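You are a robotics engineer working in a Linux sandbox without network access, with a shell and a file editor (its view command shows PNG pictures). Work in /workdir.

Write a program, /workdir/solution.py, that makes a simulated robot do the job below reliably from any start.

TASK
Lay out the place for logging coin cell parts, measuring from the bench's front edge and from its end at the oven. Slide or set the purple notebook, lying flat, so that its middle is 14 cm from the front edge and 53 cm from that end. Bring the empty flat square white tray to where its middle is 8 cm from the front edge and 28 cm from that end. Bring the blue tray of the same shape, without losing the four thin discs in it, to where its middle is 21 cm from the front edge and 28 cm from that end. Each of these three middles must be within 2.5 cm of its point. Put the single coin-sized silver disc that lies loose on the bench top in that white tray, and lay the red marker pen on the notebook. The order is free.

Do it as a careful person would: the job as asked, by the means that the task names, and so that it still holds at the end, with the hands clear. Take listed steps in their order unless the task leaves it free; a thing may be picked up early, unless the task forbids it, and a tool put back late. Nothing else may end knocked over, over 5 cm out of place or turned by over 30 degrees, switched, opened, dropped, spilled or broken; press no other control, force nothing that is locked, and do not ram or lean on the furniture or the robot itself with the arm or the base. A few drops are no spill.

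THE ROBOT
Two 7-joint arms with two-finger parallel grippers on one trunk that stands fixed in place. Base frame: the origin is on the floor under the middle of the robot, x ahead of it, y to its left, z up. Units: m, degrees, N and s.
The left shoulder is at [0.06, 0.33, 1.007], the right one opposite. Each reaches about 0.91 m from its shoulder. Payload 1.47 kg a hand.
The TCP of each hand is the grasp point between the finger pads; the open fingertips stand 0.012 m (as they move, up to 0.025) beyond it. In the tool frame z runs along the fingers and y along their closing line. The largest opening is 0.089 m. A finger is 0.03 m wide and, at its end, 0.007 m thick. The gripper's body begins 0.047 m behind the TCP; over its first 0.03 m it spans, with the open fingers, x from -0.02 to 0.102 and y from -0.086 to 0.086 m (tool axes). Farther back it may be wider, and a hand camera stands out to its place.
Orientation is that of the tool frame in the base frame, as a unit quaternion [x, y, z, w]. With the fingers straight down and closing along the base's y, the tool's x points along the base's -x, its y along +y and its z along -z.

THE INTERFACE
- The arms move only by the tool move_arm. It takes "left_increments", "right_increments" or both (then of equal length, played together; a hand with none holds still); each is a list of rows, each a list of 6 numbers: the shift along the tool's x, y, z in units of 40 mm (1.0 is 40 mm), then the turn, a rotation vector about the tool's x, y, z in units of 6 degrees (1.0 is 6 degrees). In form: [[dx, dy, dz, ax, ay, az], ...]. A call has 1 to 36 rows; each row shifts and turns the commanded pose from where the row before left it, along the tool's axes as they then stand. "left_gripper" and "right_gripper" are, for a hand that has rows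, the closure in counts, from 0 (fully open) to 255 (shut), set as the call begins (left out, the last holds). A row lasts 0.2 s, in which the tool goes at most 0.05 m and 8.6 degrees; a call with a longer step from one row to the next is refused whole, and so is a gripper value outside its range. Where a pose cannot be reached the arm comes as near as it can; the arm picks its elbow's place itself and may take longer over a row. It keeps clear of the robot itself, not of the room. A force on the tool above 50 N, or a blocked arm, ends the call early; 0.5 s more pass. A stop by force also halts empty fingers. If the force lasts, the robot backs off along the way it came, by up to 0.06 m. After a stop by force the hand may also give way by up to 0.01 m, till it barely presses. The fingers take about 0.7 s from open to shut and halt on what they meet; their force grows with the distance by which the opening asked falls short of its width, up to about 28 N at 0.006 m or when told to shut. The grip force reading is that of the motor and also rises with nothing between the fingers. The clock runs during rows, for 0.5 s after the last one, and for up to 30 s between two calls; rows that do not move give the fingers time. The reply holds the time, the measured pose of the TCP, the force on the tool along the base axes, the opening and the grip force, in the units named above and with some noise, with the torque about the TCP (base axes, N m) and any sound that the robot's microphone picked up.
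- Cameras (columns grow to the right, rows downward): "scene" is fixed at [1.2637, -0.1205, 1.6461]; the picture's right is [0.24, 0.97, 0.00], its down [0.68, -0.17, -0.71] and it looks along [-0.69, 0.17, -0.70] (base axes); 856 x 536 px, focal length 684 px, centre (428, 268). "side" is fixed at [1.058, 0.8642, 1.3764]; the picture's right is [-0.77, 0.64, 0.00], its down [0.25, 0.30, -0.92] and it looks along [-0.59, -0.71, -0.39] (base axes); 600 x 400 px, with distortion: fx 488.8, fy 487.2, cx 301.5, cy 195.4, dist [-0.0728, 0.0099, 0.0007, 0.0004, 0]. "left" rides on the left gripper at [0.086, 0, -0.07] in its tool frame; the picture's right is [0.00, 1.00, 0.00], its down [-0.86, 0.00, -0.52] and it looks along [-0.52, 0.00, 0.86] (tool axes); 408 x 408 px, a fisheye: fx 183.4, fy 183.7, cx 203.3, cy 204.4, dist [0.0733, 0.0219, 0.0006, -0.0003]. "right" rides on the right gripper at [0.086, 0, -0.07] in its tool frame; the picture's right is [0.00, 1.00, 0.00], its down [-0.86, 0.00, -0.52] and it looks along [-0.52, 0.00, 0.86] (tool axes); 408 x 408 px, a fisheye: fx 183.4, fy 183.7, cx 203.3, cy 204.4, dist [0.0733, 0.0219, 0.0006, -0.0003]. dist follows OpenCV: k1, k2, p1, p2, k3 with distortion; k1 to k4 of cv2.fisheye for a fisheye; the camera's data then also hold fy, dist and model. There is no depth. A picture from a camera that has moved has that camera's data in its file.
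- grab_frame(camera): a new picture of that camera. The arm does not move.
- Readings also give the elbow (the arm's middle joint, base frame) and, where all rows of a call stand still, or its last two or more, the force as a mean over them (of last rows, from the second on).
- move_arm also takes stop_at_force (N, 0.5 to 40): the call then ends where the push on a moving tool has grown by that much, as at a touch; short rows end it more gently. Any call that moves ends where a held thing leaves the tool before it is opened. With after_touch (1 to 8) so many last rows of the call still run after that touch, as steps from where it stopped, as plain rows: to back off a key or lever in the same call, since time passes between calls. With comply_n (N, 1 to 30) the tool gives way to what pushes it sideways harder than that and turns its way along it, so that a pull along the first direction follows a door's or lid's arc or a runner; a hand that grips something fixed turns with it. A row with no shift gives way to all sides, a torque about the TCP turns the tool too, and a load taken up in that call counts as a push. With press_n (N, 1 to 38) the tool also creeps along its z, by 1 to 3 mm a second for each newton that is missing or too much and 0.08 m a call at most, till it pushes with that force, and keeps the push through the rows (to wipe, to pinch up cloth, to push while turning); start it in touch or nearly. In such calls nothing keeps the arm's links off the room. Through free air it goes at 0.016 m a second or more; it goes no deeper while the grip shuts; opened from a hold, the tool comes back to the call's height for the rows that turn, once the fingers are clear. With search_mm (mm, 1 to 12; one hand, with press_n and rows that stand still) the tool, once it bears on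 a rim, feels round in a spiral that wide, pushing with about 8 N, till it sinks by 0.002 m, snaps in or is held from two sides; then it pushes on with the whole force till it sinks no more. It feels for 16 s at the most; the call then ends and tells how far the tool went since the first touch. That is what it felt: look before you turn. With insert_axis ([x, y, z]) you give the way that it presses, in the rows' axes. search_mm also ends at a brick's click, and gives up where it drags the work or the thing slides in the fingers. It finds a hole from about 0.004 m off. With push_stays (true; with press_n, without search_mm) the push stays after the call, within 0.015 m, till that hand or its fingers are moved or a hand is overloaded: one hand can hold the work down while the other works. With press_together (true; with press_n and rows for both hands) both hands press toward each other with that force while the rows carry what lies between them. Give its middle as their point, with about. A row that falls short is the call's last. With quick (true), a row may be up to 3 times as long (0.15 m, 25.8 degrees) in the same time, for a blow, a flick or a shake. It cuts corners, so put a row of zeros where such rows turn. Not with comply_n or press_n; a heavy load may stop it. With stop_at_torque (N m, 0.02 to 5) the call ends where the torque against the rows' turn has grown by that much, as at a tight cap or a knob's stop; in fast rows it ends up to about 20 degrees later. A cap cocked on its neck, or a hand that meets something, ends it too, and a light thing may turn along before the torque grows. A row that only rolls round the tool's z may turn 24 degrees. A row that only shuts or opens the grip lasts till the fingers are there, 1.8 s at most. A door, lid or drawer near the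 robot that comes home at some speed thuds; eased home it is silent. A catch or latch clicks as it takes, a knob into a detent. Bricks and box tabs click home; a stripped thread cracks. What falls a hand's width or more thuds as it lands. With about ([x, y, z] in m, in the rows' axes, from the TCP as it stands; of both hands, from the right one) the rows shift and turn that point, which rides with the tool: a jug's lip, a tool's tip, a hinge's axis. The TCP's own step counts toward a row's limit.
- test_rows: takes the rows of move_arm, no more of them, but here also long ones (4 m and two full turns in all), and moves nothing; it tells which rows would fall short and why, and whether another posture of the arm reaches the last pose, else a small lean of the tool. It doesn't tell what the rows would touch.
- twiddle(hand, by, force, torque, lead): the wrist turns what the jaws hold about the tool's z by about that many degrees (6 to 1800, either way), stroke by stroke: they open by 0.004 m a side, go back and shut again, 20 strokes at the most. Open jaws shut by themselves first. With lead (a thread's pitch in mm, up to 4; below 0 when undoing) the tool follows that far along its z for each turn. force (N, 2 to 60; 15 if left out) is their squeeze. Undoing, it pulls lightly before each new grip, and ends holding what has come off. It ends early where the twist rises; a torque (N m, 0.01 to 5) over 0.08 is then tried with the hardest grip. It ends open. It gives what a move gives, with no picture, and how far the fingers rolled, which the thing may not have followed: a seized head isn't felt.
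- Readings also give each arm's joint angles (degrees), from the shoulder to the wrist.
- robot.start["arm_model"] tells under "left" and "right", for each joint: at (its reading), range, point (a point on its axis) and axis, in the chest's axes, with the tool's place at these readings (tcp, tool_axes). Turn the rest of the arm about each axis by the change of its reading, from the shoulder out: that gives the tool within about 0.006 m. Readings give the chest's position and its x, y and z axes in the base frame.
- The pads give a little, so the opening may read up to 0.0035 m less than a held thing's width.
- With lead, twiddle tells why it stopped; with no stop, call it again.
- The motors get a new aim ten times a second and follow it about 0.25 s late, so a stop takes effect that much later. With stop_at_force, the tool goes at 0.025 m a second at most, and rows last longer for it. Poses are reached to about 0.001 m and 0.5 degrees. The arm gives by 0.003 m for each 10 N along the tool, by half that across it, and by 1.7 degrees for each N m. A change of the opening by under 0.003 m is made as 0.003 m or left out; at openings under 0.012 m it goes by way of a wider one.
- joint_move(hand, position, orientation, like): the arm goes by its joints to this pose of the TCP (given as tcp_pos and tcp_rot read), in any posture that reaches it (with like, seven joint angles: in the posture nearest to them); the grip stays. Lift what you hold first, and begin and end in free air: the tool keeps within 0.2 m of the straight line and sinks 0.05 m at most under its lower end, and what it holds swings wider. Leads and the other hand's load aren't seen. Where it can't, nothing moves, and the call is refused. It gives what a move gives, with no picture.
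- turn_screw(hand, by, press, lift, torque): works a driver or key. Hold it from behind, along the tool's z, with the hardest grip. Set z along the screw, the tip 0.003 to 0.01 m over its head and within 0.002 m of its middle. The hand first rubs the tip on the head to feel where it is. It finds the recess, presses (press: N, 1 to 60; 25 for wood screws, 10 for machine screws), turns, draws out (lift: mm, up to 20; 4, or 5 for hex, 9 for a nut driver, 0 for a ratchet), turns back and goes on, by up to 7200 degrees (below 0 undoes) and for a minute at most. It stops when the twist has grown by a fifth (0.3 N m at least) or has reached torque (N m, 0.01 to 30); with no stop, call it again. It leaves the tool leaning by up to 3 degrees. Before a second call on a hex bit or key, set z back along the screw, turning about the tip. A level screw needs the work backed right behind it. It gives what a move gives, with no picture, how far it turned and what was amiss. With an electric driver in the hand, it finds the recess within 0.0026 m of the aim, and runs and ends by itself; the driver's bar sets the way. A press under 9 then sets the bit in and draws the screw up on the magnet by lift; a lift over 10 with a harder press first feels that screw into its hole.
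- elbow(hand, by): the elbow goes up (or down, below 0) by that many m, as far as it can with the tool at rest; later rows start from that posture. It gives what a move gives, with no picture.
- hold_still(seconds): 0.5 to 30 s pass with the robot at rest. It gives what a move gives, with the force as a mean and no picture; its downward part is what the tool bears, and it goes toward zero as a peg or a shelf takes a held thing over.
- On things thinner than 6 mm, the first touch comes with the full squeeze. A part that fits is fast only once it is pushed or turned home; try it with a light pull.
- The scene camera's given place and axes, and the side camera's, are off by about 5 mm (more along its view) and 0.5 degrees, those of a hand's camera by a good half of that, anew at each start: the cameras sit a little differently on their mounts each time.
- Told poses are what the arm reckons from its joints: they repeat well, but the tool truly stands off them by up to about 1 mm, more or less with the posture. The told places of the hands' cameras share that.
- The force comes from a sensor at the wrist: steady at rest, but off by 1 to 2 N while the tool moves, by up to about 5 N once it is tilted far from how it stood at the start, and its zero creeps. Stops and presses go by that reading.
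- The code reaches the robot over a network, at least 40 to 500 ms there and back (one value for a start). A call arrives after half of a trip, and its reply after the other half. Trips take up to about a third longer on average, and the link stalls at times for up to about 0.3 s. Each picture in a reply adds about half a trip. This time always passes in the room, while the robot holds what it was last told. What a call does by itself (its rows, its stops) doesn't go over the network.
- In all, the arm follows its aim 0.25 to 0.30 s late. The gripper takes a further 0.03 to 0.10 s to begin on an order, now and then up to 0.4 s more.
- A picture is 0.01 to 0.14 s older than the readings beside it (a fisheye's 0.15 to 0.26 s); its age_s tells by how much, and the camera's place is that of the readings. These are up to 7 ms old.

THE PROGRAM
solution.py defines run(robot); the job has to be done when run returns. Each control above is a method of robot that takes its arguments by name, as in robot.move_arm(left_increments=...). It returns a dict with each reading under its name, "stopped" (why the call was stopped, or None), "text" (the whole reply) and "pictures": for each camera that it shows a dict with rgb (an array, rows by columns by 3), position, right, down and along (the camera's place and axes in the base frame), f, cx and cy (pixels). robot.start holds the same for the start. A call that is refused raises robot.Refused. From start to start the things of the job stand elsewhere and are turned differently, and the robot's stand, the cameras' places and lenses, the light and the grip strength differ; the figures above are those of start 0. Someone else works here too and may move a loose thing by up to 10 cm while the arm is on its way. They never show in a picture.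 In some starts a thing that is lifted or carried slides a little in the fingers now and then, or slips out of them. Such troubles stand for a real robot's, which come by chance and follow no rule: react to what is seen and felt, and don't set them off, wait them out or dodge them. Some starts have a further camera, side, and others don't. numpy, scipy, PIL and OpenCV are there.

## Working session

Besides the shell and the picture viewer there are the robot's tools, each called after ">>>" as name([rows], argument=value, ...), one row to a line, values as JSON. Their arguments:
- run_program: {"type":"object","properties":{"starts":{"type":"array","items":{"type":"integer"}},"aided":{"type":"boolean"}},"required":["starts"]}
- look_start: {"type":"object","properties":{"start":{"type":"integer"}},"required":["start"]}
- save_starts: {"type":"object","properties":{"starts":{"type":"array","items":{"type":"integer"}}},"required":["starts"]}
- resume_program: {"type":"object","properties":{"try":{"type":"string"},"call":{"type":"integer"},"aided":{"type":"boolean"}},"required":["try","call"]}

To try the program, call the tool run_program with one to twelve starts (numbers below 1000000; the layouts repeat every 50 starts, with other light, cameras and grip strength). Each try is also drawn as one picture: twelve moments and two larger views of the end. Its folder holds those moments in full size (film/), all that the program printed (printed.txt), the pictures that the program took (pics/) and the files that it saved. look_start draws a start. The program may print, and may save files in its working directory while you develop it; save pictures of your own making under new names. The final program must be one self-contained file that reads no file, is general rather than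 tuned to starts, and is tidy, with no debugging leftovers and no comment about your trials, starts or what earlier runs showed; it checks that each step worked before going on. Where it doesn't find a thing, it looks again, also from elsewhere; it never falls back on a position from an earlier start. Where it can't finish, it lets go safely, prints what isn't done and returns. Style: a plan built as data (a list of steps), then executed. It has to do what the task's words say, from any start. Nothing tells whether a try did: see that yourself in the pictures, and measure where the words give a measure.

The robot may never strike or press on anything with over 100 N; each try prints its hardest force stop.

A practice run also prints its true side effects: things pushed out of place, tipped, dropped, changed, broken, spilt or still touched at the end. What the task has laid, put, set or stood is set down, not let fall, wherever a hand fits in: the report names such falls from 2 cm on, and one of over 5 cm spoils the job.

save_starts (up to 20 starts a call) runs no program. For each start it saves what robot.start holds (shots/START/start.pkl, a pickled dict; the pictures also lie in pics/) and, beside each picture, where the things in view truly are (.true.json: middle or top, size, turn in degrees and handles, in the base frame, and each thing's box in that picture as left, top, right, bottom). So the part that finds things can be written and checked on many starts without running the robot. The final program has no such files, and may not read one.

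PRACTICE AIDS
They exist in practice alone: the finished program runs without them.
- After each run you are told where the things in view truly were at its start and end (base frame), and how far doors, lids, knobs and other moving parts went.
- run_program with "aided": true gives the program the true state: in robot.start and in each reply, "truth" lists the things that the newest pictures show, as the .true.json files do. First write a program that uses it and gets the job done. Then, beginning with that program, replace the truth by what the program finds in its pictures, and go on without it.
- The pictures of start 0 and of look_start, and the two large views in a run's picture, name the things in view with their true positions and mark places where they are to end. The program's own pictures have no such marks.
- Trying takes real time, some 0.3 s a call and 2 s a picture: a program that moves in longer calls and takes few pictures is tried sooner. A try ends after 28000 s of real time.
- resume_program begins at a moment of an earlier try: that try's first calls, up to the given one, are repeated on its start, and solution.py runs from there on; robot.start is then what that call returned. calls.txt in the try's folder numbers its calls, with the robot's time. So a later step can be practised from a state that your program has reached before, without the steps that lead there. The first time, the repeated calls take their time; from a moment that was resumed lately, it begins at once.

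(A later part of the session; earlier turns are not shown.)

```bash
cd /workdir && cat dev/build.sh && wc -l src/*.py && cat src/a_head.py src/d_job.py
```

```text
#!/bin/bash
cd /workdir
case $1 in
dev) cat src/a_head.py src/b_vision.py src/c_hands.py src/d_job.py dev/hook.py > solution.py;;
final) cat src/a_head.py src/b_vision.py src/c_hands.py src/d_job.py > solution.py;;
esac
python3 -c "import ast;ast.parse(open('solution.py').read())" && wc -l solution.py
  195 src/a_head.py
  334 src/b_vision.py
  226 src/c_hands.py
  557 src/d_job.py
 1312 total
"""Lay out the place for logging coin cell parts.

The hand cameras measure the bench's corner and find the five things. PLAN says
what goes where. Each step is looked at before and after it is done, and is done
again if it did not work. Lengths are in metres and angles in degrees.
"""
from contextlib import contextmanager
from dataclasses import dataclass, replace
from itertools import combinations, product

import cv2
import numpy as np
from scipy.optimize import least_squares
from scipy.spatial.transform import Rotation

NOTEBOOK, PEN, DISC = "notebook", "marker pen", "silver disc"
WHITE_TRAY, BLUE_TRAY = "white tray", "blue tray"


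@dataclass(frozen=True)
class Step:
    action: str           # "slide" or "carry"
    thing: str
    point: tuple = None   # where its middle goes: (from the front edge, from the oven end)
    onto: str = None      # or the thing that it goes on or in


PLAN = [
    Step("slide", NOTEBOOK, point=(0.14, 0.53)),
    Step("carry", PEN, onto=NOTEBOOK),
    Step("carry", WHITE_TRAY, point=(0.08, 0.28)),
    Step("carry", DISC, onto=WHITE_TRAY),
    Step("carry", BLUE_TRAY, point=(0.21, 0.28)),
]


@dataclass(frozen=True)
class Shape:
    length: float
    width: float
    height: float
    corner: float         # radius of the outline's corners
    floor: float = None   # height of the face that other things can lie on


@dataclass(frozen=True)
class Grip:
    approach: float       # opening on the way down
    release: float        # opening that lets go
    tips: float           # height of the fingertips over the thing's foot
    depth: float          # how far the tips reach below the line of contact
    held: tuple           # least and greatest opening with the thing between the pads
    max_lean: float = 40  # of the fingers from the vertical


@dataclass(frozen=True)
class Press:
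    opening: float        # of the fingers whose tips draw the thing along
    force: float          # in newtons
    off_middle: tuple     # how far from the thing's middle they may press


TRAY_SHAPE = Shape(0.085, 0.080, 0.014, 0.008, floor=0.004)
TRAY_WALL = 0.003
TRAY_GRIP = Grip(0.026, 0.020, 0.0065, 0.006, (0.001, 0.008))
SHAPES = {
    NOTEBOOK: Shape(0.210, 0.155, 0.013, 0.003, floor=0.013),
    PEN: Shape(0.135, 0.018, 0.018, 0.003),
    DISC: Shape(0.020, 0.020, 0.003, 0.010),
    WHITE_TRAY: TRAY_SHAPE,
    BLUE_TRAY: TRAY_SHAPE,
}
GRIPS = {
    PEN: Grip(0.042, 0.036, 0.002, 0.007, (0.013, 0.024)),
    DISC: Grip(0.040, 0.030, 0.0, 0.003, (0.014, 0.023), max_lean=0),
    WHITE_TRAY: TRAY_GRIP,
    BLUE_TRAY: TRAY_GRIP,
}
PRESSES = {
    NOTEBOOK: Press(0.040, 10.0, (0.0, 0.02, 0.04)),
    PEN: Press(0.0, 4.0, (0.0,)),
    DISC: Press(0.0, 4.0, (0.0,)),
}
THIN_DISCS = 4            # in the blue tray

BENCH_HEIGHT = 0.86       # serves for the first pictures, until the top has been felt
STRIP_DEPTH = 0.31        # the bench is free this far from its front edge
STRIP_LENGTH = 1.15       # and is searched this far from its end
LOW_GEAR = (0.40, 0.105)  # up to this depth, what stands behind the strip is lower than this

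HOVER = 0.05              # fingertips over the bench between places
CARRY_GAP = 0.007         # a carried thing passes this far over what lies under it
FINGER_ROOM = 0.012       # is enough between a finger and a thing that it is not to touch
AIM_TOLERANCE = 0.010     # a middle is brought this near to its point
KEEP_TOLERANCE = 0.015    # and has to stay this near: the task's 2.5 cm, less the error of measuring
SURPRISE = 0.015          # a thing this far from where it was thought calls for new plans
ROUNDS = 4                # through the plan, each with a fresh look at the whole place
TRIES = 8                 # of one step in one round


class Trouble(Exception):
    """An action did not go as meant."""


# ---------------------------------------------------------------- geometry

def unit(angle):
    return np.array([np.cos(np.radians(angle)), np.sin(np.radians(angle))])


def turned(points, angle):
    c, s = unit(angle)
    return np.asarray(points) @ np.array([[c, s], [-s, c]])


def bearing(vector):
    return float(np.degrees(np.arctan2(vector[1], vector[0])))


def wrap(angle, period=360.0):
    return (angle + period / 2) % period - period / 2


def distance(a, b):
    return float(np.linalg.norm(np.subtract(a, b)))


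@dataclass(frozen=True, eq=False)
class Spot:
    """Where a thing lies: its middle, the way its length runs, its foot over the bench."""
    shape: Shape
    xy: np.ndarray
    yaw: float = 0.0
    foot: float = 0.0

    @property
    def top(self):
        return self.foot + self.shape.height

    @property
    def core(self):
        """Half sizes of the rectangle through the centres of the rounded corners."""
        return np.array([self.shape.length, self.shape.width]) / 2 - self.shape.corner

    def gap(self, points):
        """Distance of points from the outline, below zero inside it."""
        q = np.abs(turned(np.asarray(points) - self.xy, -self.yaw)) - self.core
        outside = np.linalg.norm(np.maximum(q, 0), axis=-1)
        return outside + np.minimum(q.max(axis=-1), 0) - self.shape.corner

    def outline(self):
        """Points round the outline, about a centimetre apart."""
        points = []
        for side, (a, b) in enumerate([self.core, self.core[::-1]] * 2):
            straight = [(a + self.shape.corner, t) for t in np.linspace(-b, b, int(b / 0.005) + 2)]
            points.append(turned(straight + [(a, b) + self.shape.corner * unit(45)], 90 * side))
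        return self.xy + turned(np.vstack(points), self.yaw)

    def clearance(self, other):
        return float(min(self.gap(other.outline()).min(), other.gap(self.outline()).min()))

    def holds(self, other):
        """Whether the other thing's middle lies on or in this one."""
        return self.shape.floor is not None and other.shape.floor is None and self.gap(other.xy) < 0


def sweep(stops, stride=0.015):
    """The spots that a thing passes on straight ways between the stops."""
    passed = [stops[0]]
    for a, b in zip(stops, stops[1:]):
        n = round(np.ceil(max(distance(a.xy, b.xy) / stride, abs(b.yaw - a.yaw) / 10) - 0.001))
        passed += [replace(b, xy=a.xy + t * (b.xy - a.xy), yaw=a.yaw + t * (b.yaw - a.yaw))
                   for t in np.arange(1, n + 1) / n]
    return passed


@dataclass(frozen=True, eq=False)
class Bench:
    """The bench's corner at the oven, the way from its front edge to its back, its height."""
    corner: np.ndarray
    yaw: float
    z: float

    def at(self, depth, along):
        return self.corner + turned(np.stack(np.broadcast_arrays(depth, along), axis=-1), self.yaw)

    def measure(self, xy):
        """(from the front edge, from the oven end) of points."""
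        return turned(np.asarray(xy) - self.corner, -self.yaw)

    def in_strip(self, xy, margin=0.0):
        local = self.measure(xy)
        return np.all((local > margin) & (local < np.array([STRIP_DEPTH, STRIP_LENGTH]) - margin), axis=-1)


# ---------------------------------------------------------------- choosing grips and ways

@dataclass(frozen=True, eq=False)
class Transfer:
    """One way for a hand to bring a thing from one spot to another."""
    hand: Hand
    start: Spot
    end: Spot
    pick: Stance

    def stance_at(self, spot):
        """The hand's stance when the thing is at that spot."""
        turn = spot.yaw - self.start.yaw
        xy = spot.xy + turned(self.pick.heel[:2] - self.start.xy, turn)
        return Stance(np.append(xy, self.pick.heel[2] + spot.foot - self.start.foot),
                      self.pick.facing + turn, self.pick.lean)

    def gets_to(self, bench, spots):
        """Whether the arm reaches the thing at all these spots, clear of the equipment."""
        return all(self.hand.reaches(stance.at_height(stance.heel[2] + HOVER)) and not stance.intrusion(bench)
                   for stance in map(self.stance_at, spots))

    @property
    def strain(self):
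        """A cost of leaning, turning and stretching."""
        twist = abs(self.pick.facing - self.hand.bearing_of(self.start.xy))
        stretch = sum(distance(spot.xy, self.hand.shoulder[:2]) for spot in (self.start, self.end))
        return 0.02 * self.pick.lean + 0.003 * abs(self.end.yaw - self.start.yaw) + 0.004 * twist + stretch


def cheapest(choices):
    return min(choices, key=lambda choice: choice[0])[1] if choices else None


def room_at(points, others):
    return float(min((other.gap(points).min() for other in others), default=1.0))


def crowding(points, others):
    """A cost that rises steeply as the points come near other things."""
    return 6 * max(0.0, 1 - room_at(points, others) / FINGER_ROOM) ** 2


def holds_on(name, spot):
    """What suits the thing: a point to close on, a facing of the hand and a cost."""
    if name == DISC:
        return [(spot.xy, facing, 0.0) for facing in range(0, 360, 15)]
    if name == PEN:
        return [(spot.xy + shift * unit(spot.yaw), spot.yaw + flip, 30 * abs(shift))
                for shift in (0.0, -0.02, 0.02, -0.035, 0.035) for flip in (0, 180)]
    walls = (np.array([spot.shape.length, spot.shape.width] * 2) - TRAY_WALL) / 2
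    return [(spot.xy + half * unit(spot.yaw + 90 * i), spot.yaw + 90 * i + flip, 0.0)
            for i, half in enumerate(walls) for flip in (90, -90)]


def hems_in(other, name, spot):
    """Whether the other thing leaves the fingers too little room at every hold on this one."""
    return all(room_at(Stance.gripping(xy, 0.0, facing, 0).fingers(GRIPS[name].approach), [other]) < FINGER_ROOM
               for xy, facing, _ in holds_on(name, spot))


def turns_of(name, spot, yaw):
    """Turns that the thing may make on its way, each with a cost; square to yaw is best."""
    if name == DISC:
        return [(turn, 0.0) for turn in (0, -25, 25, -50, 50)]
    period = 180 if name == PEN else 90
    square = (yaw - spot.yaw) % period
    return [(square, 0.0), (square - period, 0.0)] + [(turn, 1.0) for turn in (0, -30, 30)]


def choose_transfer(hands, bench, name, start, goal, others, bumps=()):
    """The hand, hold, lean and turn that bring the thing to its goal with most room to spare, or None.

    Holds like the stances in `bumps`, in which the fingers met something, are avoided.
    """
    grip = GRIPS[name]
    beside_start = [other for other in others if not other.holds(start) and not start.holds(other)]
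    beside_goal = [other for other in others if not other.holds(goal) and not start.holds(other)]
    z, choices = bench.z + start.foot + grip.tips, []
    for hand, (xy, facing, hold_cost), (turn, turn_cost) in product(
            hands, holds_on(name, start), turns_of(name, start, goal.yaw)):
        end = replace(goal, yaw=start.yaw + turn)
        picks = (Stance.gripping(xy, z, hand.facing_near(xy, facing), lean, grip.depth)
                 for lean in LEANS if lean <= grip.max_lean)
        pick = next((pick for pick in picks if Transfer(hand, start, end, pick).gets_to(bench, (start, end))), None)
        if pick is None or room_at(pick.fingers(grip.approach), beside_start) < 0.001:
            continue
        transfer, fingers = Transfer(hand, start, end, pick), pick.fingers(grip.approach)
        cost = (hold_cost + turn_cost + transfer.strain + 3 * sum(map(pick.is_like, bumps))
                + crowding(fingers, beside_start) + np.mean(bench.measure(fingers).min(axis=-1) < 0)
                + crowding(np.vstack([transfer.stance_at(end).fingers(grip.release), end.outline()]), beside_goal))
        choices.append((cost, transfer))
    return cheapest(choices)


def choose_way(bench, transfer, grip, others):
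    """The stops of a low way that passes over as few other things as it can."""
    start, end = transfer.start, transfer.end
    others = [other for other in others if not start.holds(other)]
    middle = replace(end, xy=(start.xy + end.xy) / 2, yaw=(start.yaw + end.yaw) / 2)
    detours = [replace(middle, xy=middle.xy + size * unit(angle))
               for size, angle in product((0.04, 0.08, 0.12), range(0, 360, 45))]
    ways = [[start, end]] + [[start, via, end] for via in detours
                             if bench.in_strip(via.outline(), 0.01).all() and transfer.gets_to(bench, [via])]
    choices = []
    for stops in ways:
        points = np.vstack([part for spot in sweep(stops)
                            for part in (spot.outline(), transfer.stance_at(spot).fingers(grip.held[1]))])
        under = [other for other in others if other.gap(points).min() < 0.008]
        foot = max([start.foot, end.foot] + [other.top for other in under]) + CARRY_GAP
        length = sum(distance(a.xy, b.xy) for a, b in zip(stops, stops[1:]))
        choices.append((len(under) + length, [replace(stop, foot=foot) for stop in stops]))
    return cheapest(choices)


def choose_press(hands, bench, name, stops, others):
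    """The hand and stance that draw the thing through the stops, pressing near its middle, or None."""
    press, start = PRESSES[name], stops[0]
    higher = [other for other in others if other.top > start.top - 0.003]
    upright = [(bench.yaw + turn, 0, 0.6 * abs(unit(turn)[0])) for turn in range(-120, 121, 30)]
    choices = []
    for hand, shift in product(hands, press.off_middle):
        outward = hand.bearing_of(start.xy)
        leaning = [(outward + turn, lean, 1.0) for turn in (0, -25, 25) for lean in LEANS[1:]]
        for facing, lean, cost in upright + leaning:
            pick = Stance.gripping(start.xy - shift * unit(outward), bench.z + start.top, facing, lean)
            transfer = Transfer(hand, start, stops[-1], pick)
            if transfer.gets_to(bench, stops):
                fingers = np.vstack([transfer.stance_at(spot).fingers(press.opening) for spot in sweep(stops)])
                choices.append((cost + 20 * shift + transfer.strain + crowding(fingers, higher), transfer))
    return cheapest(choices)


def free_spots(bench, wanted, others, room):
    """The spots that keep that much room from the others, the nearest to the wanted one first."""
    spots = [replace(wanted, xy=bench.at(depth, along), foot=0.0)
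             for depth, along in product(np.arange(0.05, 0.25, 0.015), np.arange(0.05, 0.9, 0.015))]
    for spot in sorted(spots, key=lambda spot: distance(spot.xy, wanted.xy)):
        if bench.in_strip(spot.outline(), 0.025).all() and all(spot.clearance(other) > room for other in others):
            yield spot
    raise Trouble("there is no free place on the bench")


# ---------------------------------------------------------------- the job
< truncated lines 353-445 >
...f name in self.seen and self.inspect(name):
                return self.seen[name]
            self.seen.pop(name, None)
        raise Trouble(f"the {name} is not to be seen")

    def expect(self, name, spot):
        if distance(self.seen[name].xy, spot.xy) > SURPRISE:
            raise Trouble(f"the {name} is not where it was last seen")

    def note_move(self, name, start, end):
        """Until a picture tells better, a moved thing and what lay on it are where they were brought."""
        turn = end.yaw - start.yaw
        for other, spot in self.seen.items():
            if start.holds(spot):
                self.seen[other] = replace(spot, xy=end.xy + turned(spot.xy - start.xy, turn), yaw=spot.yaw + turn)
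        self.seen[name] = end

    def survey(self, alongs):
        """Look over the strip from above, and then for each thing that was not seen from close by."""
        close = {}
        for along in alongs:
            with self.carrying_on():
                close.update(self.look(self.view_of(self.bench.at(0.15, along), 0.24)))
        for name in SHAPES:
            if name not in close:
                with self.carrying_on():
                    self.locate(name)

    # Getting ready

    def prepare(self):
        """Measure the bench and find the things; do so again if the top is not at the height thought."""
        self.unfold_arms()
        for _ in range(ROUNDS):
            with self.carrying_on():
                self.measure_bench()
                self.survey((0.18, 0.42, 0.75))
                thought, self.z = self.z, self.feel_bench()
                self.bench = replace(self.bench, z=self.z)
                if abs(self.z - thought) < 0.004:
                    return
        raise Trouble("the bench cannot be measured")

    def unfold_arms(self):
        waiting = list(self.hands)
        for hand in self.hands * 2:
            if hand in waiting:
                try:
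                    hand.unfold()
                    waiting.remove(hand)
                except self.robot.Refused:
                    hand.go(replace(hand.stance, heel=hand.home.heel))
        if waiting:
            raise Trouble("an arm cannot get into its working posture")

    def measure_bench(self):
        """Find the bench's corner in pictures from two places that agree about it."""
        hand, views, sightings = self.right, [], []
        for offset in ((0.49, 0.11), (0.48, 0.03), (0.56, 0.07), (0.43, 0.07), (0.50, -0.06),
                       (0.52, 0.20), (0.62, 0.02), (0.42, -0.06), (0.62, 0.16)):
            views.append(self.view_of(hand.shoulder[:2] + offset, 0.27, hand))
            bench = find_bench(views[-1], self.z)
            if bench is None:
                continue
            for other in sightings:
                if distance(other.corner, bench.corner) < 0.008 and abs(other.yaw - bench.yaw) < 1.0:
                    self.bench = Bench((other.corner + bench.corner) / 2, (other.yaw + bench.yaw) / 2, self.z)
                    for view in views:
                        self.look(view)
                    return
            sightings.append(bench)
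        raise Trouble("the bench's corner is not to be seen")

    def feel_bench(self):
        """The bench's height, by a touch at a place that is seen to be free both before and after it."""
        hand, wanted = self.right, Spot(SHAPES[DISC], self.bench.at(0.08, 0.28))

        def over(spot):
            return Stance.gripping(spot.xy, self.z + HOVER, hand.bearing_of(spot.xy), 0)

        def is_free(spot):
            self.travel(hand, over(spot))
            self.look(hand.view())
            return all(spot.clearance(other) > 0.02 for other in self.seen.values())

        for _ in range(TRIES):
            place = next(spot for spot in free_spots(self.bench, wanted, self.seen.values(), 0.045)
                         if hand.reaches(over(spot)))
            if is_free(place):
                hand.open_to(0.02)
                hand.lower(self.z - 0.03)
                felt = hand.stance.heel[2]
                if is_free(place):
                    return felt
        raise Trouble("no place on the bench stays free")

    # Working through the plan

    def others(self, name):
        return [spot for other, spot in self.seen.items() if other != name]

    def goal(self, step):
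        shape = SHAPES[step.thing]
        if step.point:
            return Spot(shape, self.bench.at(*step.point), self.bench.yaw)
        base = self.seen[step.onto]
        return Spot(shape, base.xy, base.yaw, base.foot + base.shape.floor)

    def destination(self, name):
        """Where the thing's middle will be once the whole plan is done."""
        step = next(step for step in self.plan if step.thing == name)
        return self.bench.at(*step.point) if step.point else self.destination(step.onto)

    def is_done(self, step):
        """Whether the newest pictures show the thing in its place."""
        spot = self.seen.get(step.thing)
        if spot is None:
            return False
        if step.onto:
            return step.onto in self.seen and self.seen[step.onto].gap(spot.outline()).max() < 0.002
        error = distance(spot.xy, self.bench.at(*step.point))
        if error <= AIM_TOLERANCE:
            self.settled.add(step)
        return step in self.settled and error <= KEEP_TOLERANCE

    def execute(self):
        """Always do the first step that the pictures do not show done; then look at all afresh."""
        for _ in range(ROUNDS):
            tries = dict.fromkeys(self.plan, TRIES)
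            while step := next((step for step in self.plan if tries[step] and not self.is_done(step)), None):
                tries[step] -= 1
                try:
                    self.attempt(step)
                except self.troubles as trouble:
                    print(f"{step.thing}: {trouble}")
                    if any(name not in self.seen for name in (step.thing, step.onto) if name):
                        tries[step] //= 4
            self.survey((0.53, 0.28))
            if all(map(self.is_done, self.plan)):
                return

    def attempt(self, step):
        """Do a step once. If that goes wrong, let go and see where the thing has got to."""
        for name in (step.thing, step.onto):
            if name and name not in self.seen:
                self.locate(name)
        try:
            {"slide": self.slide, "carry": self.carry}[step.action](step)
        except self.troubles as trouble:
            print(f"{step.thing}: {trouble}")
            for hand in self.hands:
                self.let_go(hand)
            if step.thing in self.seen:
                self.locate(step.thing)

    def clear(self, name, area):
        """Put aside a thing that this one would meet on its way or hem in at its end; tell if there was one."""
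        trays = [self.seen[tray] for tray in (WHITE_TRAY, BLUE_TRAY) if tray in self.seen]
        for other, spot in self.seen.items():
            loose = other not in (name, NOTEBOOK) and not any(tray.holds(spot) for tray in trays)
            if loose and (min(spot.clearance(part) for part in area) < 0.008 or hems_in(area[-1], other, spot)):
                self.put_aside(other, area)
                return True
        return False

    def put_aside(self, name, area):
        """Bring a thing off that area, to a roomy spot from which it can later go to its place."""
        wanted = replace(self.seen[name], yaw=self.bench.yaw)
        aside = next(spot for spot in free_spots(self.bench, wanted, self.others(name) + area, 0.045)
                     if self.is_handy(name, spot, replace(spot, xy=self.destination(name))))
        self.move_by_hand(name, lambda: aside)

    def is_handy(self, name, spot, goal):
        """Whether a hand could bring the thing to the goal from that spot, even from a little behind it."""
        behind = replace(spot, xy=spot.xy + 0.025 * unit(self.bench.yaw))
        return choose_transfer(self.hands, self.bench, name, behind, goal, self.others(name)) is not None

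    # Sliding

    def slide(self, step):
        """Draw the thing forward, away from what lies at the back, and then along to its point."""
        start, goal = self.locate(step.thing), self.goal(step)
        depth, along = self.bench.measure(start.xy)
        stops = [start, replace(start, xy=self.bench.at(min(depth, step.point[0]), along)),
                 replace(goal, yaw=start.yaw + wrap(goal.yaw - start.yaw, 90))]
        if not self.is_done(step) and not self.clear(step.thing, sweep(stops)):
            self.draw(step.thing, stops)

    def draw(self, name, stops):
        """Press on the thing with the fingertips and draw it through the stops, watching that it follows."""
        press, start = PRESSES[name], stops[0]
        transfer = choose_press(self.hands, self.bench, name, stops, self.others(name))
        if transfer is None:
            raise Trouble(f"the {name} is out of reach")
        hand, top = transfer.hand, self.z + start.top
        self.travel(hand, transfer.pick.at_height(self.z + HOVER))
        self.look(hand.view())
        self.expect(name, start)
        start = replace(start, xy=self.seen[name].xy)
        hand.open_to(press.opening)
        hand.go(transfer.stance_at(start).at_height(top + 0.015), speed=0.08)
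        if not hand.lower(top - 0.010):
            raise Trouble(f"the fingers did not meet the {name}")
        if hand.stance.heel[2] > top + 0.004:
            raise Trouble(f"the fingers met something over the {name}")
        spots = sweep([start] + stops[1:], stride=0.1)
        for spot, ahead in zip(spots, spots[1:]):
            self.expect_under(hand, name, spot)
            hand.drag(transfer.stance_at(ahead), press.force)
            self.note_move(name, spot, ahead)
        self.let_go(hand)
        self.locate(name, hand)

    def expect_under(self, hand, name, spot):
        """The fingers hide much of what they press on, but a picture still tells if it is elsewhere."""
        if name != NOTEBOOK:
            self.look(hand.view(), [name])
            self.expect(name, spot)
        elif not notebook_lies_at(Chart(hand.view(), self.bench), spot):
            raise Trouble(f"the {name} is not squarely under the fingers")

    def draw_free(self, name, goal):
        """Draw a thing that is too far off or hemmed in to a spot from which a hand can easily take it."""
        thought = self.seen[name]
        start, others = self.locate(name), self.others(name)
        self.expect(name, thought)
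        for spot in free_spots(self.bench, start, others, 0.03):
            if (distance(spot.xy, start.xy) > SURPRISE
                    and all(passed.clearance(other) > min(0.008, start.clearance(other) - 0.001)
                            for passed in sweep([start, spot]) for other in others)
                    and self.is_handy(name, spot, goal)):
                return self.draw(name, [start, spot])

    # Carrying

    def carry(self, step):
        if step.onto or not self.clear(step.thing, [self.goal(step)]):
            self.move_by_hand(step.thing, lambda: self.goal(step), step.onto)

    def move_by_hand(self, name, goal, onto=None):
        """Pick a thing up, carry it low and set it down; goal() tells where, by the newest pictures."""
        def transfer_by(hands):
            return choose_transfer(hands, self.bench, name, self.seen[name], goal(), self.others(name), self.bumps)

        transfer = transfer_by(self.hands)
        if transfer:
            self.hover_over(name, transfer)
            transfer = transfer_by([transfer.hand])
        if transfer is None and name in PRESSES:
            return self.draw_free(name, goal())
        if transfer is None:
            raise Trouble(f"no hand can take the {name} from where it lies to its place")
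        hand, stops = transfer.hand, choose_way(self.bench, transfer, GRIPS[name], self.others(name))
        self.take(name, transfer)
        hand.go(transfer.stance_at(stops[0]), speed=0.04)
        hand.go(*map(transfer.stance_at, stops[1:]), speed=0.08)
        if onto and onto in self.look(hand.view(), [onto]) and distance(goal().xy, transfer.end.xy) > SURPRISE:
            hand.go(*map(transfer.stance_at, stops[-2::-1]), speed=0.08)
            raise Trouble(f"the {onto} has moved")
        self.set_down(name, transfer)

    def hover_over(self, name, transfer):
        """Hold the open hand over the thing and see from there that it is where it was thought."""
        hand = transfer.hand
        self.travel(hand, transfer.pick.at_height(self.z + transfer.start.foot + HOVER))
        if name not in self.look(hand.view()):
            self.locate(name, hand)
        self.expect(name, transfer.start)

    def take(self, name, transfer):
        """Lower the fingers round the thing, see that it is still there, and close them."""
        grip, hand, level = GRIPS[name], transfer.hand, transfer.pick.heel[2]
        self.travel(hand, transfer.pick.at_height(self.z + transfer.start.foot + HOVER))
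        hand.open_to(grip.approach)
        hand.lower(level - 0.006 if grip.tips == 0 else level)
        if hand.stance.heel[2] > level + 0.0025:
            self.bumps.append(transfer.pick)
            raise Trouble("the fingers met something on their way down")
        self.look(hand.view(), [name])
        self.expect(name, transfer.start)
        hand.close_on(grip)

    def set_down(self, name, transfer):
        """Lower the thing until it bears, let go, and see where it lies."""
        hand, level = transfer.hand, transfer.stance_at(transfer.end).heel[2]
        hand.lower(level - 0.006, force=2.5)
        self.note_move(name, transfer.start, transfer.end)
        if hand.stance.heel[2] > level + 0.006:
            raise Trouble(f"something is in the place for the {name}")
        hand.open_to(GRIPS[name].release)
        hand.rise(self.z + transfer.end.foot + HOVER)
        hand.open_to(FULL_OPENING)
        if name not in self.look(hand.view()):
            self.locate(name, hand)

    # Ending

    def finish(self):
        for hand in self.hands:
            try:
                self.let_go(hand)
                self.send_home(hand)
            except self.troubles as trouble:
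                print(trouble)

    def report(self):
        faults = [f"the {step.thing} is not in its place" for step in self.plan if not self.is_done(step)]
        if self.thin_discs not in (None, THIN_DISCS):
            faults.append(f"{self.thin_discs} of {THIN_DISCS} thin discs are seen in the {BLUE_TRAY}")
        print("Not done: " + "; ".join(faults) if faults else "Done: everything is in its place.")


def run(robot):
    job = Job(robot, PLAN)
    try:
        job.prepare()
        job.execute()
    except Exception as error:    # whatever went wrong, the hands have to let go
        print(f"Giving up: {error!r}")
    job.finish()
    job.report()
```

```bash
cd /workdir && sed -n 150,255p src/d_job.py; cat dev/result.py; cat dev/hook.py
```

```text
        self.robot, self.plan = robot, plan
        self.troubles = (Trouble, robot.Refused)
        self.left, self.right = Hand(robot, "left"), Hand(robot, "right")
        self.hands = (self.left, self.right)
        self.bench = None
        self.z = BENCH_HEIGHT
        self.seen = {}
        self.settled = set()
        self.bumps = []
        self.thin_discs = None

    @contextmanager
    def carrying_on(self):
        """If something goes wrong in the block, tell it, free the hands and go on after the block."""
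        try:
            yield
        except self.troubles as trouble:
            print(trouble)
            for hand in self.hands:
                self.let_go(hand)

    # Moving between places

    def travel(self, hand, stance):
        """Bring an open hand to a stance at hover height or above, with the other hand out of its way."""
        for other in self.hands:
            if other is not hand:
                self.send_home(other)
        hand.rise(self.z + HOVER)
        hand.go(stance.at_height(max(stance.heel[2], self.z + HOVER)))
        hand.open_to(FULL_OPENING)

    def send_home(self, hand):
        if distance(hand.stance.heel, hand.home.heel) > 0.02:
            hand.rise(self.z + HOVER)
            hand.go(hand.home)

    def let_go(self, hand):
        """Set down whatever the hand may hold, lift the hand clear and open it."""
        grip, hand.holding = hand.holding, None
        if grip and hand.opening >= grip.held[0]:
            hand.lower(self.z + grip.tips - 0.004)
            hand.open_to(min(FULL_OPENING, max(grip.release, hand.opening + 0.008)))
        hand.rise(self.z + HOVER)
        hand.open_to(FULL_OPENING)

    # Looking

    def look(self, view, names=SHAPES):
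        """Note which of these things a picture shows; return those that it shows from close by."""
        chart = Chart(view, self.bench)
        found = {name: spot for name, spot in find_things(chart, self.seen).items() if name in names}
        close = {name: spot for name, spot in found.items() if chart.is_close(spot)}
        self.seen = {**found, **self.seen, **close}
        if BLUE_TRAY in close and (count := count_thin_discs(chart, close[BLUE_TRAY])) is not None:
            self.thin_discs = count
        return close

    def view_of(self, xy, height, hand=None):
        hand = hand or min(self.hands, key=lambda hand: distance(xy, hand.shoulder[:2]))
        self.travel(hand, hand.stance_to_see(xy, self.z + height))
        return hand.view()

    def inspect(self, name, hand=None):
        """Look from above, then aslant, where the thing was last seen; tell whether it is there."""
        height = 0.25 if name == NOTEBOOK else 0.19
        return any(name in self.look(self.view_of(self.seen[name].xy + offset, height, hand))
                   for offset in ((0.0, 0.0), (-0.03, 0.07), (0.02, -0.07)))

    def search_views(self, near):
        """Pictures of the whole strip, first from high up and then from lower down."""
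        high = [(0.17, along, 0.27) for along in (0.2, 0.45, 0.7, 0.95)]
        low = [(depth, along, 0.18) for along in np.arange(0.12, 1.0, 0.16) for depth in (0.08, 0.22)]
        for places in (high, low):
            for depth, along, height in sorted(places, key=lambda place: distance(self.bench.at(*place[:2]), near)):
                yield self.view_of(self.bench.at(depth, along), height)
            for camera in self.robot.start["pictures"]:
                if camera not in SHOULDERS:
                    yield View(self.robot.grab_frame(camera=camera)["pictures"][camera])

    def locate(self, name, hand=None):
        """Where the thing is now, by a close look; it is searched for if it is not where it was."""
        if name in self.seen and self.inspect(name, hand):
            return self.seen[name]
        near = self.seen.pop(name).xy if name in self.seen else self.bench.at(0.17, 0.4)
        for view in self.search_views(near):
            self.look(view)
            if name in self.seen and self.inspect(name):
                return self.seen[name]
            self.seen.pop(name, None)
        raise Trouble(f"the {name} is not to be seen")

    def expect(self, name, spot):
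        if distance(self.seen[name].xy, spot.xy) > SURPRISE:
            raise Trouble(f"the {name} is not where it was last seen")

    def note_move(self, name, start, end):
        """Until a picture tells better, a moved thing and what lay on it are where they were brought."""
        turn = end.yaw - start.yaw
        for other, spot in self.seen.items():
            if start.holds(spot):
                self.seen[other] = replace(spot, xy=end.xy + turned(spot.xy - start.xy, turn), yaw=spot.yaw + turn)
        self.seen[name] = end

    def survey(self, alongs):
        """Look over the strip from above, and then for each thing that was not seen from close by."""
"""summary of dev runs from log.txt"""
import sys,glob,re,pickle,os,numpy as np
for r in sorted(glob.glob('/workdir/runs/'+sys.argv[1]),key=lambda p:(p.split('_')[0],int(p.split('start')[-1]))):
    if not os.path.exists(r+'/log.txt'): print(r,'no log'); continue
    L=open(r+'/log.txt').read().split('\n')
    t=[float(x) for l in L for x in re.findall(r' t([0-9.]+) ',l)]
    steps=''.join({'notebook':'N','marker pen':'P','white tray':'W','silver disc':'D','blue tray':'B'}[l[5:]] for l in L if l.startswith('STEP'))
    bad=[l.strip()[:200] for l in L if ' sees ' in l and any(float(e)>(14 if '~' not in part else 25) for part in l.split(';') for e in re.findall(r'err ([0-9.]+)',part))]
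    F=max(np.linalg.norm(eval(x)) for l in L for x in re.findall(r' F (\[[^]]*\])',l))
    print(os.path.basename(r),'t%.0f'%t[-1],steps,'Fmax %.0f'%F)
    for b in bad: print('     BAD',b)
    for l in L:
        if l.startswith('   #') and l.rstrip().endswith("']") and 'move_' in l and not re.search(r"\['stops so far[^']*'\]", l): print('     ODD',l.split()[0],l[l.index("['"):][:150])


# ======== development hook (not part of the final program)
import pickle as _pickle, time as _time
_run = run
_LOG = []
_print = print
def print(*a):
    _LOG.append(' '.join(str(x) for x in a))
    if not str(a[0]).startswith(('   ', 'STEP')): _print(*a)
class _Spy:
    def __init__(s, robot):
        s._r = robot; s.start = robot.start; s.Refused = robot.Refused; s.truth = robot.start.get('truth'); s.n = 0
        s.st = dict(robot.start); s.T = {}; s.shown = set(); s.note(s.truth)
    def note(s, truth):
        if not truth: return
        trays = [t for t in truth if t['name'] == 'cell parts tray']
        for t in truth:
            k = {'notebook': NOTEBOOK, 'marker pen': PEN, 'coin cell can': DISC, 'front strip of the bench': 'bench'}.get(t['name'])
            if k: s.put(k, t)
        if len(trays) == 2:
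            s.put(WHITE_TRAY, trays[0]); s.put(BLUE_TRAY, trays[1])
        elif trays and WHITE_TRAY in s.T:
            s.put(min((WHITE_TRAY, BLUE_TRAY), key=lambda k: distance(s.T[k]['centre'], trays[0]['centre'])), trays[0])
    def put(s, k, t):
        if k in s.T and 'centre' in t and (distance(s.T[k]['centre'], t['centre']) > 0.003 or abs(s.T[k]['tilt'] - t['tilt']) > 2):
            print('      TRUE %s now %s yaw %s tilt %s (was %s yaw %s)' % (k, t['centre'], t['yaw'], t['tilt'], s.T[k]['centre'], s.T[k]['yaw']))
        s.T[k] = t; s.shown.add(k)
    def __getattr__(s, name):
        f = getattr(s._r, name)
        def call(**kw):
            rep = f(**kw); s.n += 1; s.shown = set()
            s.st.update({k: v for k, v in rep.items() if k not in ('pictures', 'truth')})
            s.truth = rep.get('truth'); s.note(s.truth)
            if name in ('move_arm', 'joint_move'):
                h = kw.get('hand') or ('left' if 'left_increments' in kw else 'right')
                extra = {k: v for k, v in kw.items() if 'increments' not in k and k not in ('hand', 'position', 'orientation', 'like')}
                odd = [l for l in rep['text'].split('\n') if not l.startswith(('time_s', 'left', 'right', 'chest', 'stopped'))]
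                print('   #%d t%.1f %s %s n%d %s pos %s w %.4f F %s q %s %s %s' % (s.n, rep['time_s'], name[:5], h[0], len(kw.get(h + '_increments', [])), extra or '', rep[h + '_tcp_pos'], rep[h + '_grip_width'], rep[h + '_wrist_force'], [int(v) for v in rep[h + '_joint angles']], (rep['stopped'] or '')[14:90], odd or ''))
            return rep
        return call
def _true_spot(k, t):
    return Spot(SHAPES[k], np.array(t['centre'][:2]), t['yaw'] + (90 if k == NOTEBOOK else 0), max(0.0, t['foot_top_z'][0] - 0.86))
def run(robot):
    global find_things, find_bench, count_thin_discs, notebook_lies_at
    spy = _Spy(robot); log = []
    init, hview, attempt = View.__init__, Hand.view, Job.attempt
    real = find_things, find_bench, count_thin_discs
    def logged(self, picture, on_hand=False):
        init(self, picture, on_hand)
        self.allT = dict(spy.T); self.n = spy.n
        pic = dict(picture); pic['rgb'] = cv2.imencode('.png', picture['rgb'])[1]
        log.append(dict(picture=pic, hand=None, T=self.allT, shown=list(spy.shown), truth=spy.truth, n=spy.n))
    def hand_view(self, picture=None):
        v = hview(self, picture)
        log[-1].update(hand=(*self.measured(), self.opening), side=self.side, mount=self.mount, holding=self.holding is not None)
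        return v
    def things(plan, seen):
        view = plan.view
        t0 = _time.process_time(); found = real[0](plan, seen)
        log[-1].setdefault('seen', {k: (s.xy, s.yaw, s.foot) for k, s in seen.items()})
        print('   #%d v%d sees' % (view.n, len(log) - 1), '; '.join('%s%s %s %.0f' % (k, '' if plan.is_close(s) else '~', np.round(s.xy, 3), s.yaw) + (' err %.1f' % (1000 * distance(s.xy, view.allT[k]['centre'][:2])) if k in view.allT else '') for k, s in found.items()), '(%.1fs)' % (_time.process_time() - t0))
        return found
    def bench(view, z):
        b = real[1](view, z); print('   #%d bench' % view.n, b)
        return b
    def count(plan, tray):
        n = real[2](plan, tray); print('      thin', n); return n
    nla = notebook_lies_at
    def lies(plan, spot):
        inside = plan.valid & (spot.gap(plan.moved_to(plan.xy, spot.top)) < 0); purple = plan.coloured(NOTEBOOK, 0.12)
        print('      IOU %.2f v%d' % ((inside & purple).sum() / max(1, (inside | purple).sum()), len(log) - 1)); return nla(plan, spot)
    notebook_lies_at = lies
    def told(self, step):
        print('STEP', step.thing); attempt(self, step)
    View.__init__, Hand.view, Job.attempt = logged, hand_view, told
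    find_things, find_bench, count_thin_discs = things, bench, count
    try:
        _run(spy)
    finally:
        View.__init__, Hand.view, Job.attempt = init, hview, attempt
        find_things, find_bench, count_thin_discs = real; notebook_lies_at = nla
        _pickle.dump(log, open('views.pkl', 'wb')); open('log.txt', 'w').write('\n'.join(_LOG) + '\n')
```

```bash
cd /workdir && cat src/c_hands.py
```

```text
# ---------------------------------------------------------------- hands

FULL_OPENING = 0.0888
OPENING_PER_COUNT = 0.00035
FINGER_WIDTH, FINGER_THICKNESS = 0.030, 0.010
HEEL = np.array([-FINGER_WIDTH / 2, 0.0, 0.025])   # fingertip edge away from the camera, tool axes
CAMERA = np.array([0.086, 0.0, -0.07])
BODY = np.array([[0.102, 0.025, -0.047], [0.102, -0.025, -0.047], [0.02, 0.086, -0.047],
                 [0.02, -0.086, -0.047], [-0.02, 0.086, -0.047], [-0.02, -0.086, -0.047],
                 [-0.06, 0.0, -0.08]])             # the gripper's outermost low points
SHOULDERS = {"left": np.array([0.06, 0.33, 1.007]), "right": np.array([0.06, -0.33, 1.007])}
WRIST_BACK, WRIST_OFFSET = 0.247, 0.076            # from the TCP to the wrist's centre
WRIST_REACH = (0.30, 0.628)                        # of that centre from the shoulder
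WRIST_TURN = 130                                   # of the hand from the arm's bearing
LEANS = (0, 10, 15, 20, 25, 30, 35, 40)


def finger_parts(opening):
    """Corners of the blade and of the linkage of one finger, in the tool's axes, with some margin."""
    y, z = opening / 2, np.interp(opening, [0.04, 0.068, FULL_OPENING], [0.025, 0.019, 0.012])
    blade = [(y - 0.002, z + 0.002), (y + 0.010, z + 0.002), (y - 0.002, z - 0.045), (y + 0.018, z - 0.045)]
    linkage = [(y - 0.002, z - 0.040), (y + 0.028, z - 0.036), (0.035, -0.06), (0.09, -0.06)]
    return [np.array([(x, *corner) for corner in part for x in (-half, half)])
            for part, half in ((blade, 0.017), (linkage, 0.021))]


@dataclass(frozen=True, eq=False)
class Stance:
    """A pose of a hand whose fingers point down and close along a level line.

    The camera side looks along `facing`. The fingers lean that way by `lean`, which lengthens
    the reach and lifts the camera. `heel` is then the lowest point of the fingers.
    """
    heel: np.ndarray
    facing: float
    lean: float

    @classmethod
    def gripping(cls, xy, z, facing, lean, depth=0.0):
        """With the middle of the pads' contact, `depth` over the tips, above xy."""
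        slope = np.tan(np.radians(lean))
        back = min(FINGER_WIDTH, depth * (1 / slope - slope)) / 2 if lean else FINGER_WIDTH / 2
        return cls(np.append(xy - back * unit(facing), z), facing, lean)

    @property
    def axes(self):
        (cf, sf), (cl, sl) = unit(self.facing), unit(self.lean)
        return np.array([[cf * cl, sf, cf * sl], [sf * cl, -cf, sf * sl], [sl, 0.0, -cl]])

    @property
    def tcp(self):
        return self.heel - self.axes @ HEEL

    def at_height(self, z):
        return replace(self, heel=np.append(self.heel[:2], z))

    def towards(self, other, t):
        return Stance(self.heel + t * (other.heel - self.heel),
                      self.facing + t * (other.facing - self.facing), self.lean + t * (other.lean - self.lean))

    def is_like(self, other):
        return distance(self.tcp, other.tcp) < 0.012 and abs(wrap(self.facing - other.facing, 180)) < 20

    def fingers(self, opening):
        """Points on the ground plan of both fingers."""
        across = np.array([0, FINGER_THICKNESS]) + opening / 2
        points = list(product(np.linspace(-0.003, FINGER_WIDTH, 4), [*across, *-across]))
        return self.heel[:2] + turned(points, self.facing)

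    def intrusion(self, bench):
        """How far the gripper's body reaches into the equipment behind the free strip."""
        points = self.tcp + BODY @ self.axes.T
        depth, height = bench.measure(points[:, :2])[:, 0], points[:, 2] - bench.z
        low = np.minimum(depth - STRIP_DEPTH, LOW_GEAR[1] - height)
        return float(max(np.maximum(low, depth - LOW_GEAR[0]).max(), 0.0))


class Hand:
    """One arm with its gripper and camera."""

    def __init__(self, robot, side):
        self.robot, self.side = robot, side
        self.shoulder = SHOULDERS[side]
        self.reading = robot.start
        self.aim = self.measured()
        self.holding = None
        self.home = Stance(self.shoulder + [0.36, 0.0, 0.05], 0.0, 0.0)
        self.mount, self.mount_clarity = np.zeros(3), 0.55
        if side in robot.start["pictures"]:
            self.view(robot.start["pictures"][side])

    def measured(self):
        axes = Rotation.from_quat(self.reading[f"{self.side}_tcp_rot"]).as_matrix()
        return np.array(self.reading[f"{self.side}_tcp_pos"]), axes

    @property
    def opening(self):
        return self.reading[f"{self.side}_grip_width"]

    @property
    def stance(self):
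        tcp, axes = self.aim
        lean = float(np.degrees(np.arcsin(axes[2, 0])))
        return Stance(tcp + axes @ HEEL, self.facing_near(tcp[:2], bearing(axes[:2, 0])), lean)

    def bearing_of(self, xy):
        return bearing(xy - self.shoulder[:2])

    def facing_near(self, xy, facing):
        """The same facing, counted from the arm's bearing, round which the wrist can turn."""
        return self.bearing_of(xy) + wrap(facing - self.bearing_of(xy))

    def reaches(self, stance):
        fingers = stance.axes[:, 2]
        wrist = stance.tcp - WRIST_BACK * fingers - self.shoulder
        along = wrist @ fingers
        stretch = np.hypot(along, np.linalg.norm(wrist - along * fingers) - WRIST_OFFSET)
        turn = abs(stance.facing - self.bearing_of(stance.heel[:2]))
        return WRIST_REACH[0] < stretch < WRIST_REACH[1] and turn <= WRIST_TURN

    def unfold(self):
        """Go home in the elbow-up posture, in which every joint has room both ways."""
        self.reading = self.robot.joint_move(
            hand=self.side, position=self.home.tcp.tolist(), like=[0, 0, 0, 100, 0, 80, 0],
            orientation=Rotation.from_matrix(self.home.axes).as_quat().tolist())
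        self.aim = self.measured()

    def _rows(self, stances, speed):
        """Rows of move_arm through the stances, and the pose that they end in."""
        stride, swing = 0.2 * speed, min(8.0, 50 * speed + 1)
        (tcp, axes), last, rows = self.aim, self.stance, []
        for stance in stances:
            turn = np.hypot(stance.facing - last.facing, stance.lean - last.lean)
            way = distance(stance.heel, last.heel) + np.radians(turn) * np.linalg.norm(HEEL)
            n = int(max(way / stride, turn / swing)) + 1
            for between in (last.towards(stance, (i + 1) / n) for i in range(n)):
                shift = axes.T @ (between.tcp - tcp) / 0.04
                spin = Rotation.from_matrix(axes.T @ between.axes).as_rotvec(degrees=True) / 6
                rows.append([*shift.tolist(), *spin.tolist()])
                tcp, axes = between.tcp, between.axes
            last = stance
        return rows, (tcp, axes)

    def _play(self, stances, speed, **options):
        """Move through the stances; tell why the move was stopped, if it was."""
        rows, end = self._rows(stances, speed)
        for i in range(0, len(rows), 36):
            self.reading = self.robot.move_arm(**{f"{self.side}_increments": rows[i:i + 36]}, **options)
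            if self.reading["stopped"]:
                break
        arrived = not self.reading["stopped"] and distance(self.measured()[0], end[0]) < 0.004
        self.aim = end if arrived and "press_n" not in options else self.measured()
        return self.reading["stopped"]

    def go(self, *stances, speed=0.2):
        """Move through free air, and make sure of the arrival and of what is held."""
        for _ in range(3):
            stopped = self._play(stances, speed)
            self.check_hold()
            if distance(self.measured()[0], stances[-1].tcp) < 0.005:
                return
            if stopped and ("force" in stopped or "blocked" in stopped):
                break
            stances = stances[-1:]
        raise Trouble(f"the {self.side} hand did not get where it was sent ({stopped})")

    def lower(self, z, force=3.0):
        """Go down slowly to z or to a touch; tell whether it touched."""
        stopped = self._play([self.stance.at_height(z)], 0.015, stop_at_force=force)
        self.check_hold()
        return bool(stopped)

    def rise(self, z):
        if self.stance.heel[2] < z - 0.002:
            self.go(self.stance.at_height(z), speed=0.1)

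    def drag(self, stance, force):
        """Press straight down and move level to the stance."""
        press = {"press_n": force, "insert_axis": (-self.stance.axes[2]).tolist()}
        self._play([self.stance] * 3, 0.05, **press)
        if distance(stance.heel[:2], self.stance.heel[:2]) > 0.002:
            if stopped := self._play([stance.at_height(self.stance.heel[2])], 0.05, stop_at_force=15.0, **press):
                raise Trouble(stopped)

    def open_to(self, opening):
        self.holding = None
        if abs(self.opening - opening) > 0.002:
            self._set_gripper(round((FULL_OPENING - opening) / OPENING_PER_COUNT))

    def close_on(self, grip):
        self._set_gripper(255)
        self.holding = grip
        self.check_hold()

    def check_hold(self):
        if self.holding and not self.holding.held[0] <= self.opening <= self.holding.held[1]:
            raise Trouble(f"the {self.side} hand has no proper hold (opening {self.opening:.4f} m)")

    def _set_gripper(self, counts):
        self.reading = self.robot.move_arm(
            **{f"{self.side}_increments": [[0.0] * 6], f"{self.side}_gripper": int(counts)})

    def view(self, picture=None):
        """A picture of this hand's camera, whose mount is gauged by the clearest sight of the fingers."""
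        view = View(picture or self.robot.grab_frame(camera=self.side)["pictures"][self.side], on_hand=True)
        tcp, axes = self.measured()
        if self.opening > FULL_OPENING - 0.001:
            offset, clarity = mount_offset(view, tcp, axes)
            if clarity > self.mount_clarity:
                self.mount, self.mount_clarity = offset, clarity
        view.origin += axes @ self.mount
        for part, side in product(finger_parts(self.opening), (-1, 1)):
            view.hide(tcp + (part * (1, side, 1)) @ axes.T)
        return view

    def stance_to_see(self, xy, z):
        """A stance with the camera at height z, as nearly over xy as the arm can bring it."""
        facing = self.bearing_of(xy)
        for beyond, lean in product(sorted(np.arange(-0.5, 0.2, 0.02), key=lambda b: abs(b - 0.025)), (15, 25, 35)):
            stance = Stance(np.append(xy + beyond * unit(facing), z), facing, lean)
            stance = replace(stance, heel=stance.heel + stance.axes @ (HEEL - CAMERA))
            if self.reaches(stance):
                return stance
        raise Trouble(f"the {self.side} hand cannot get a view of that place")
```

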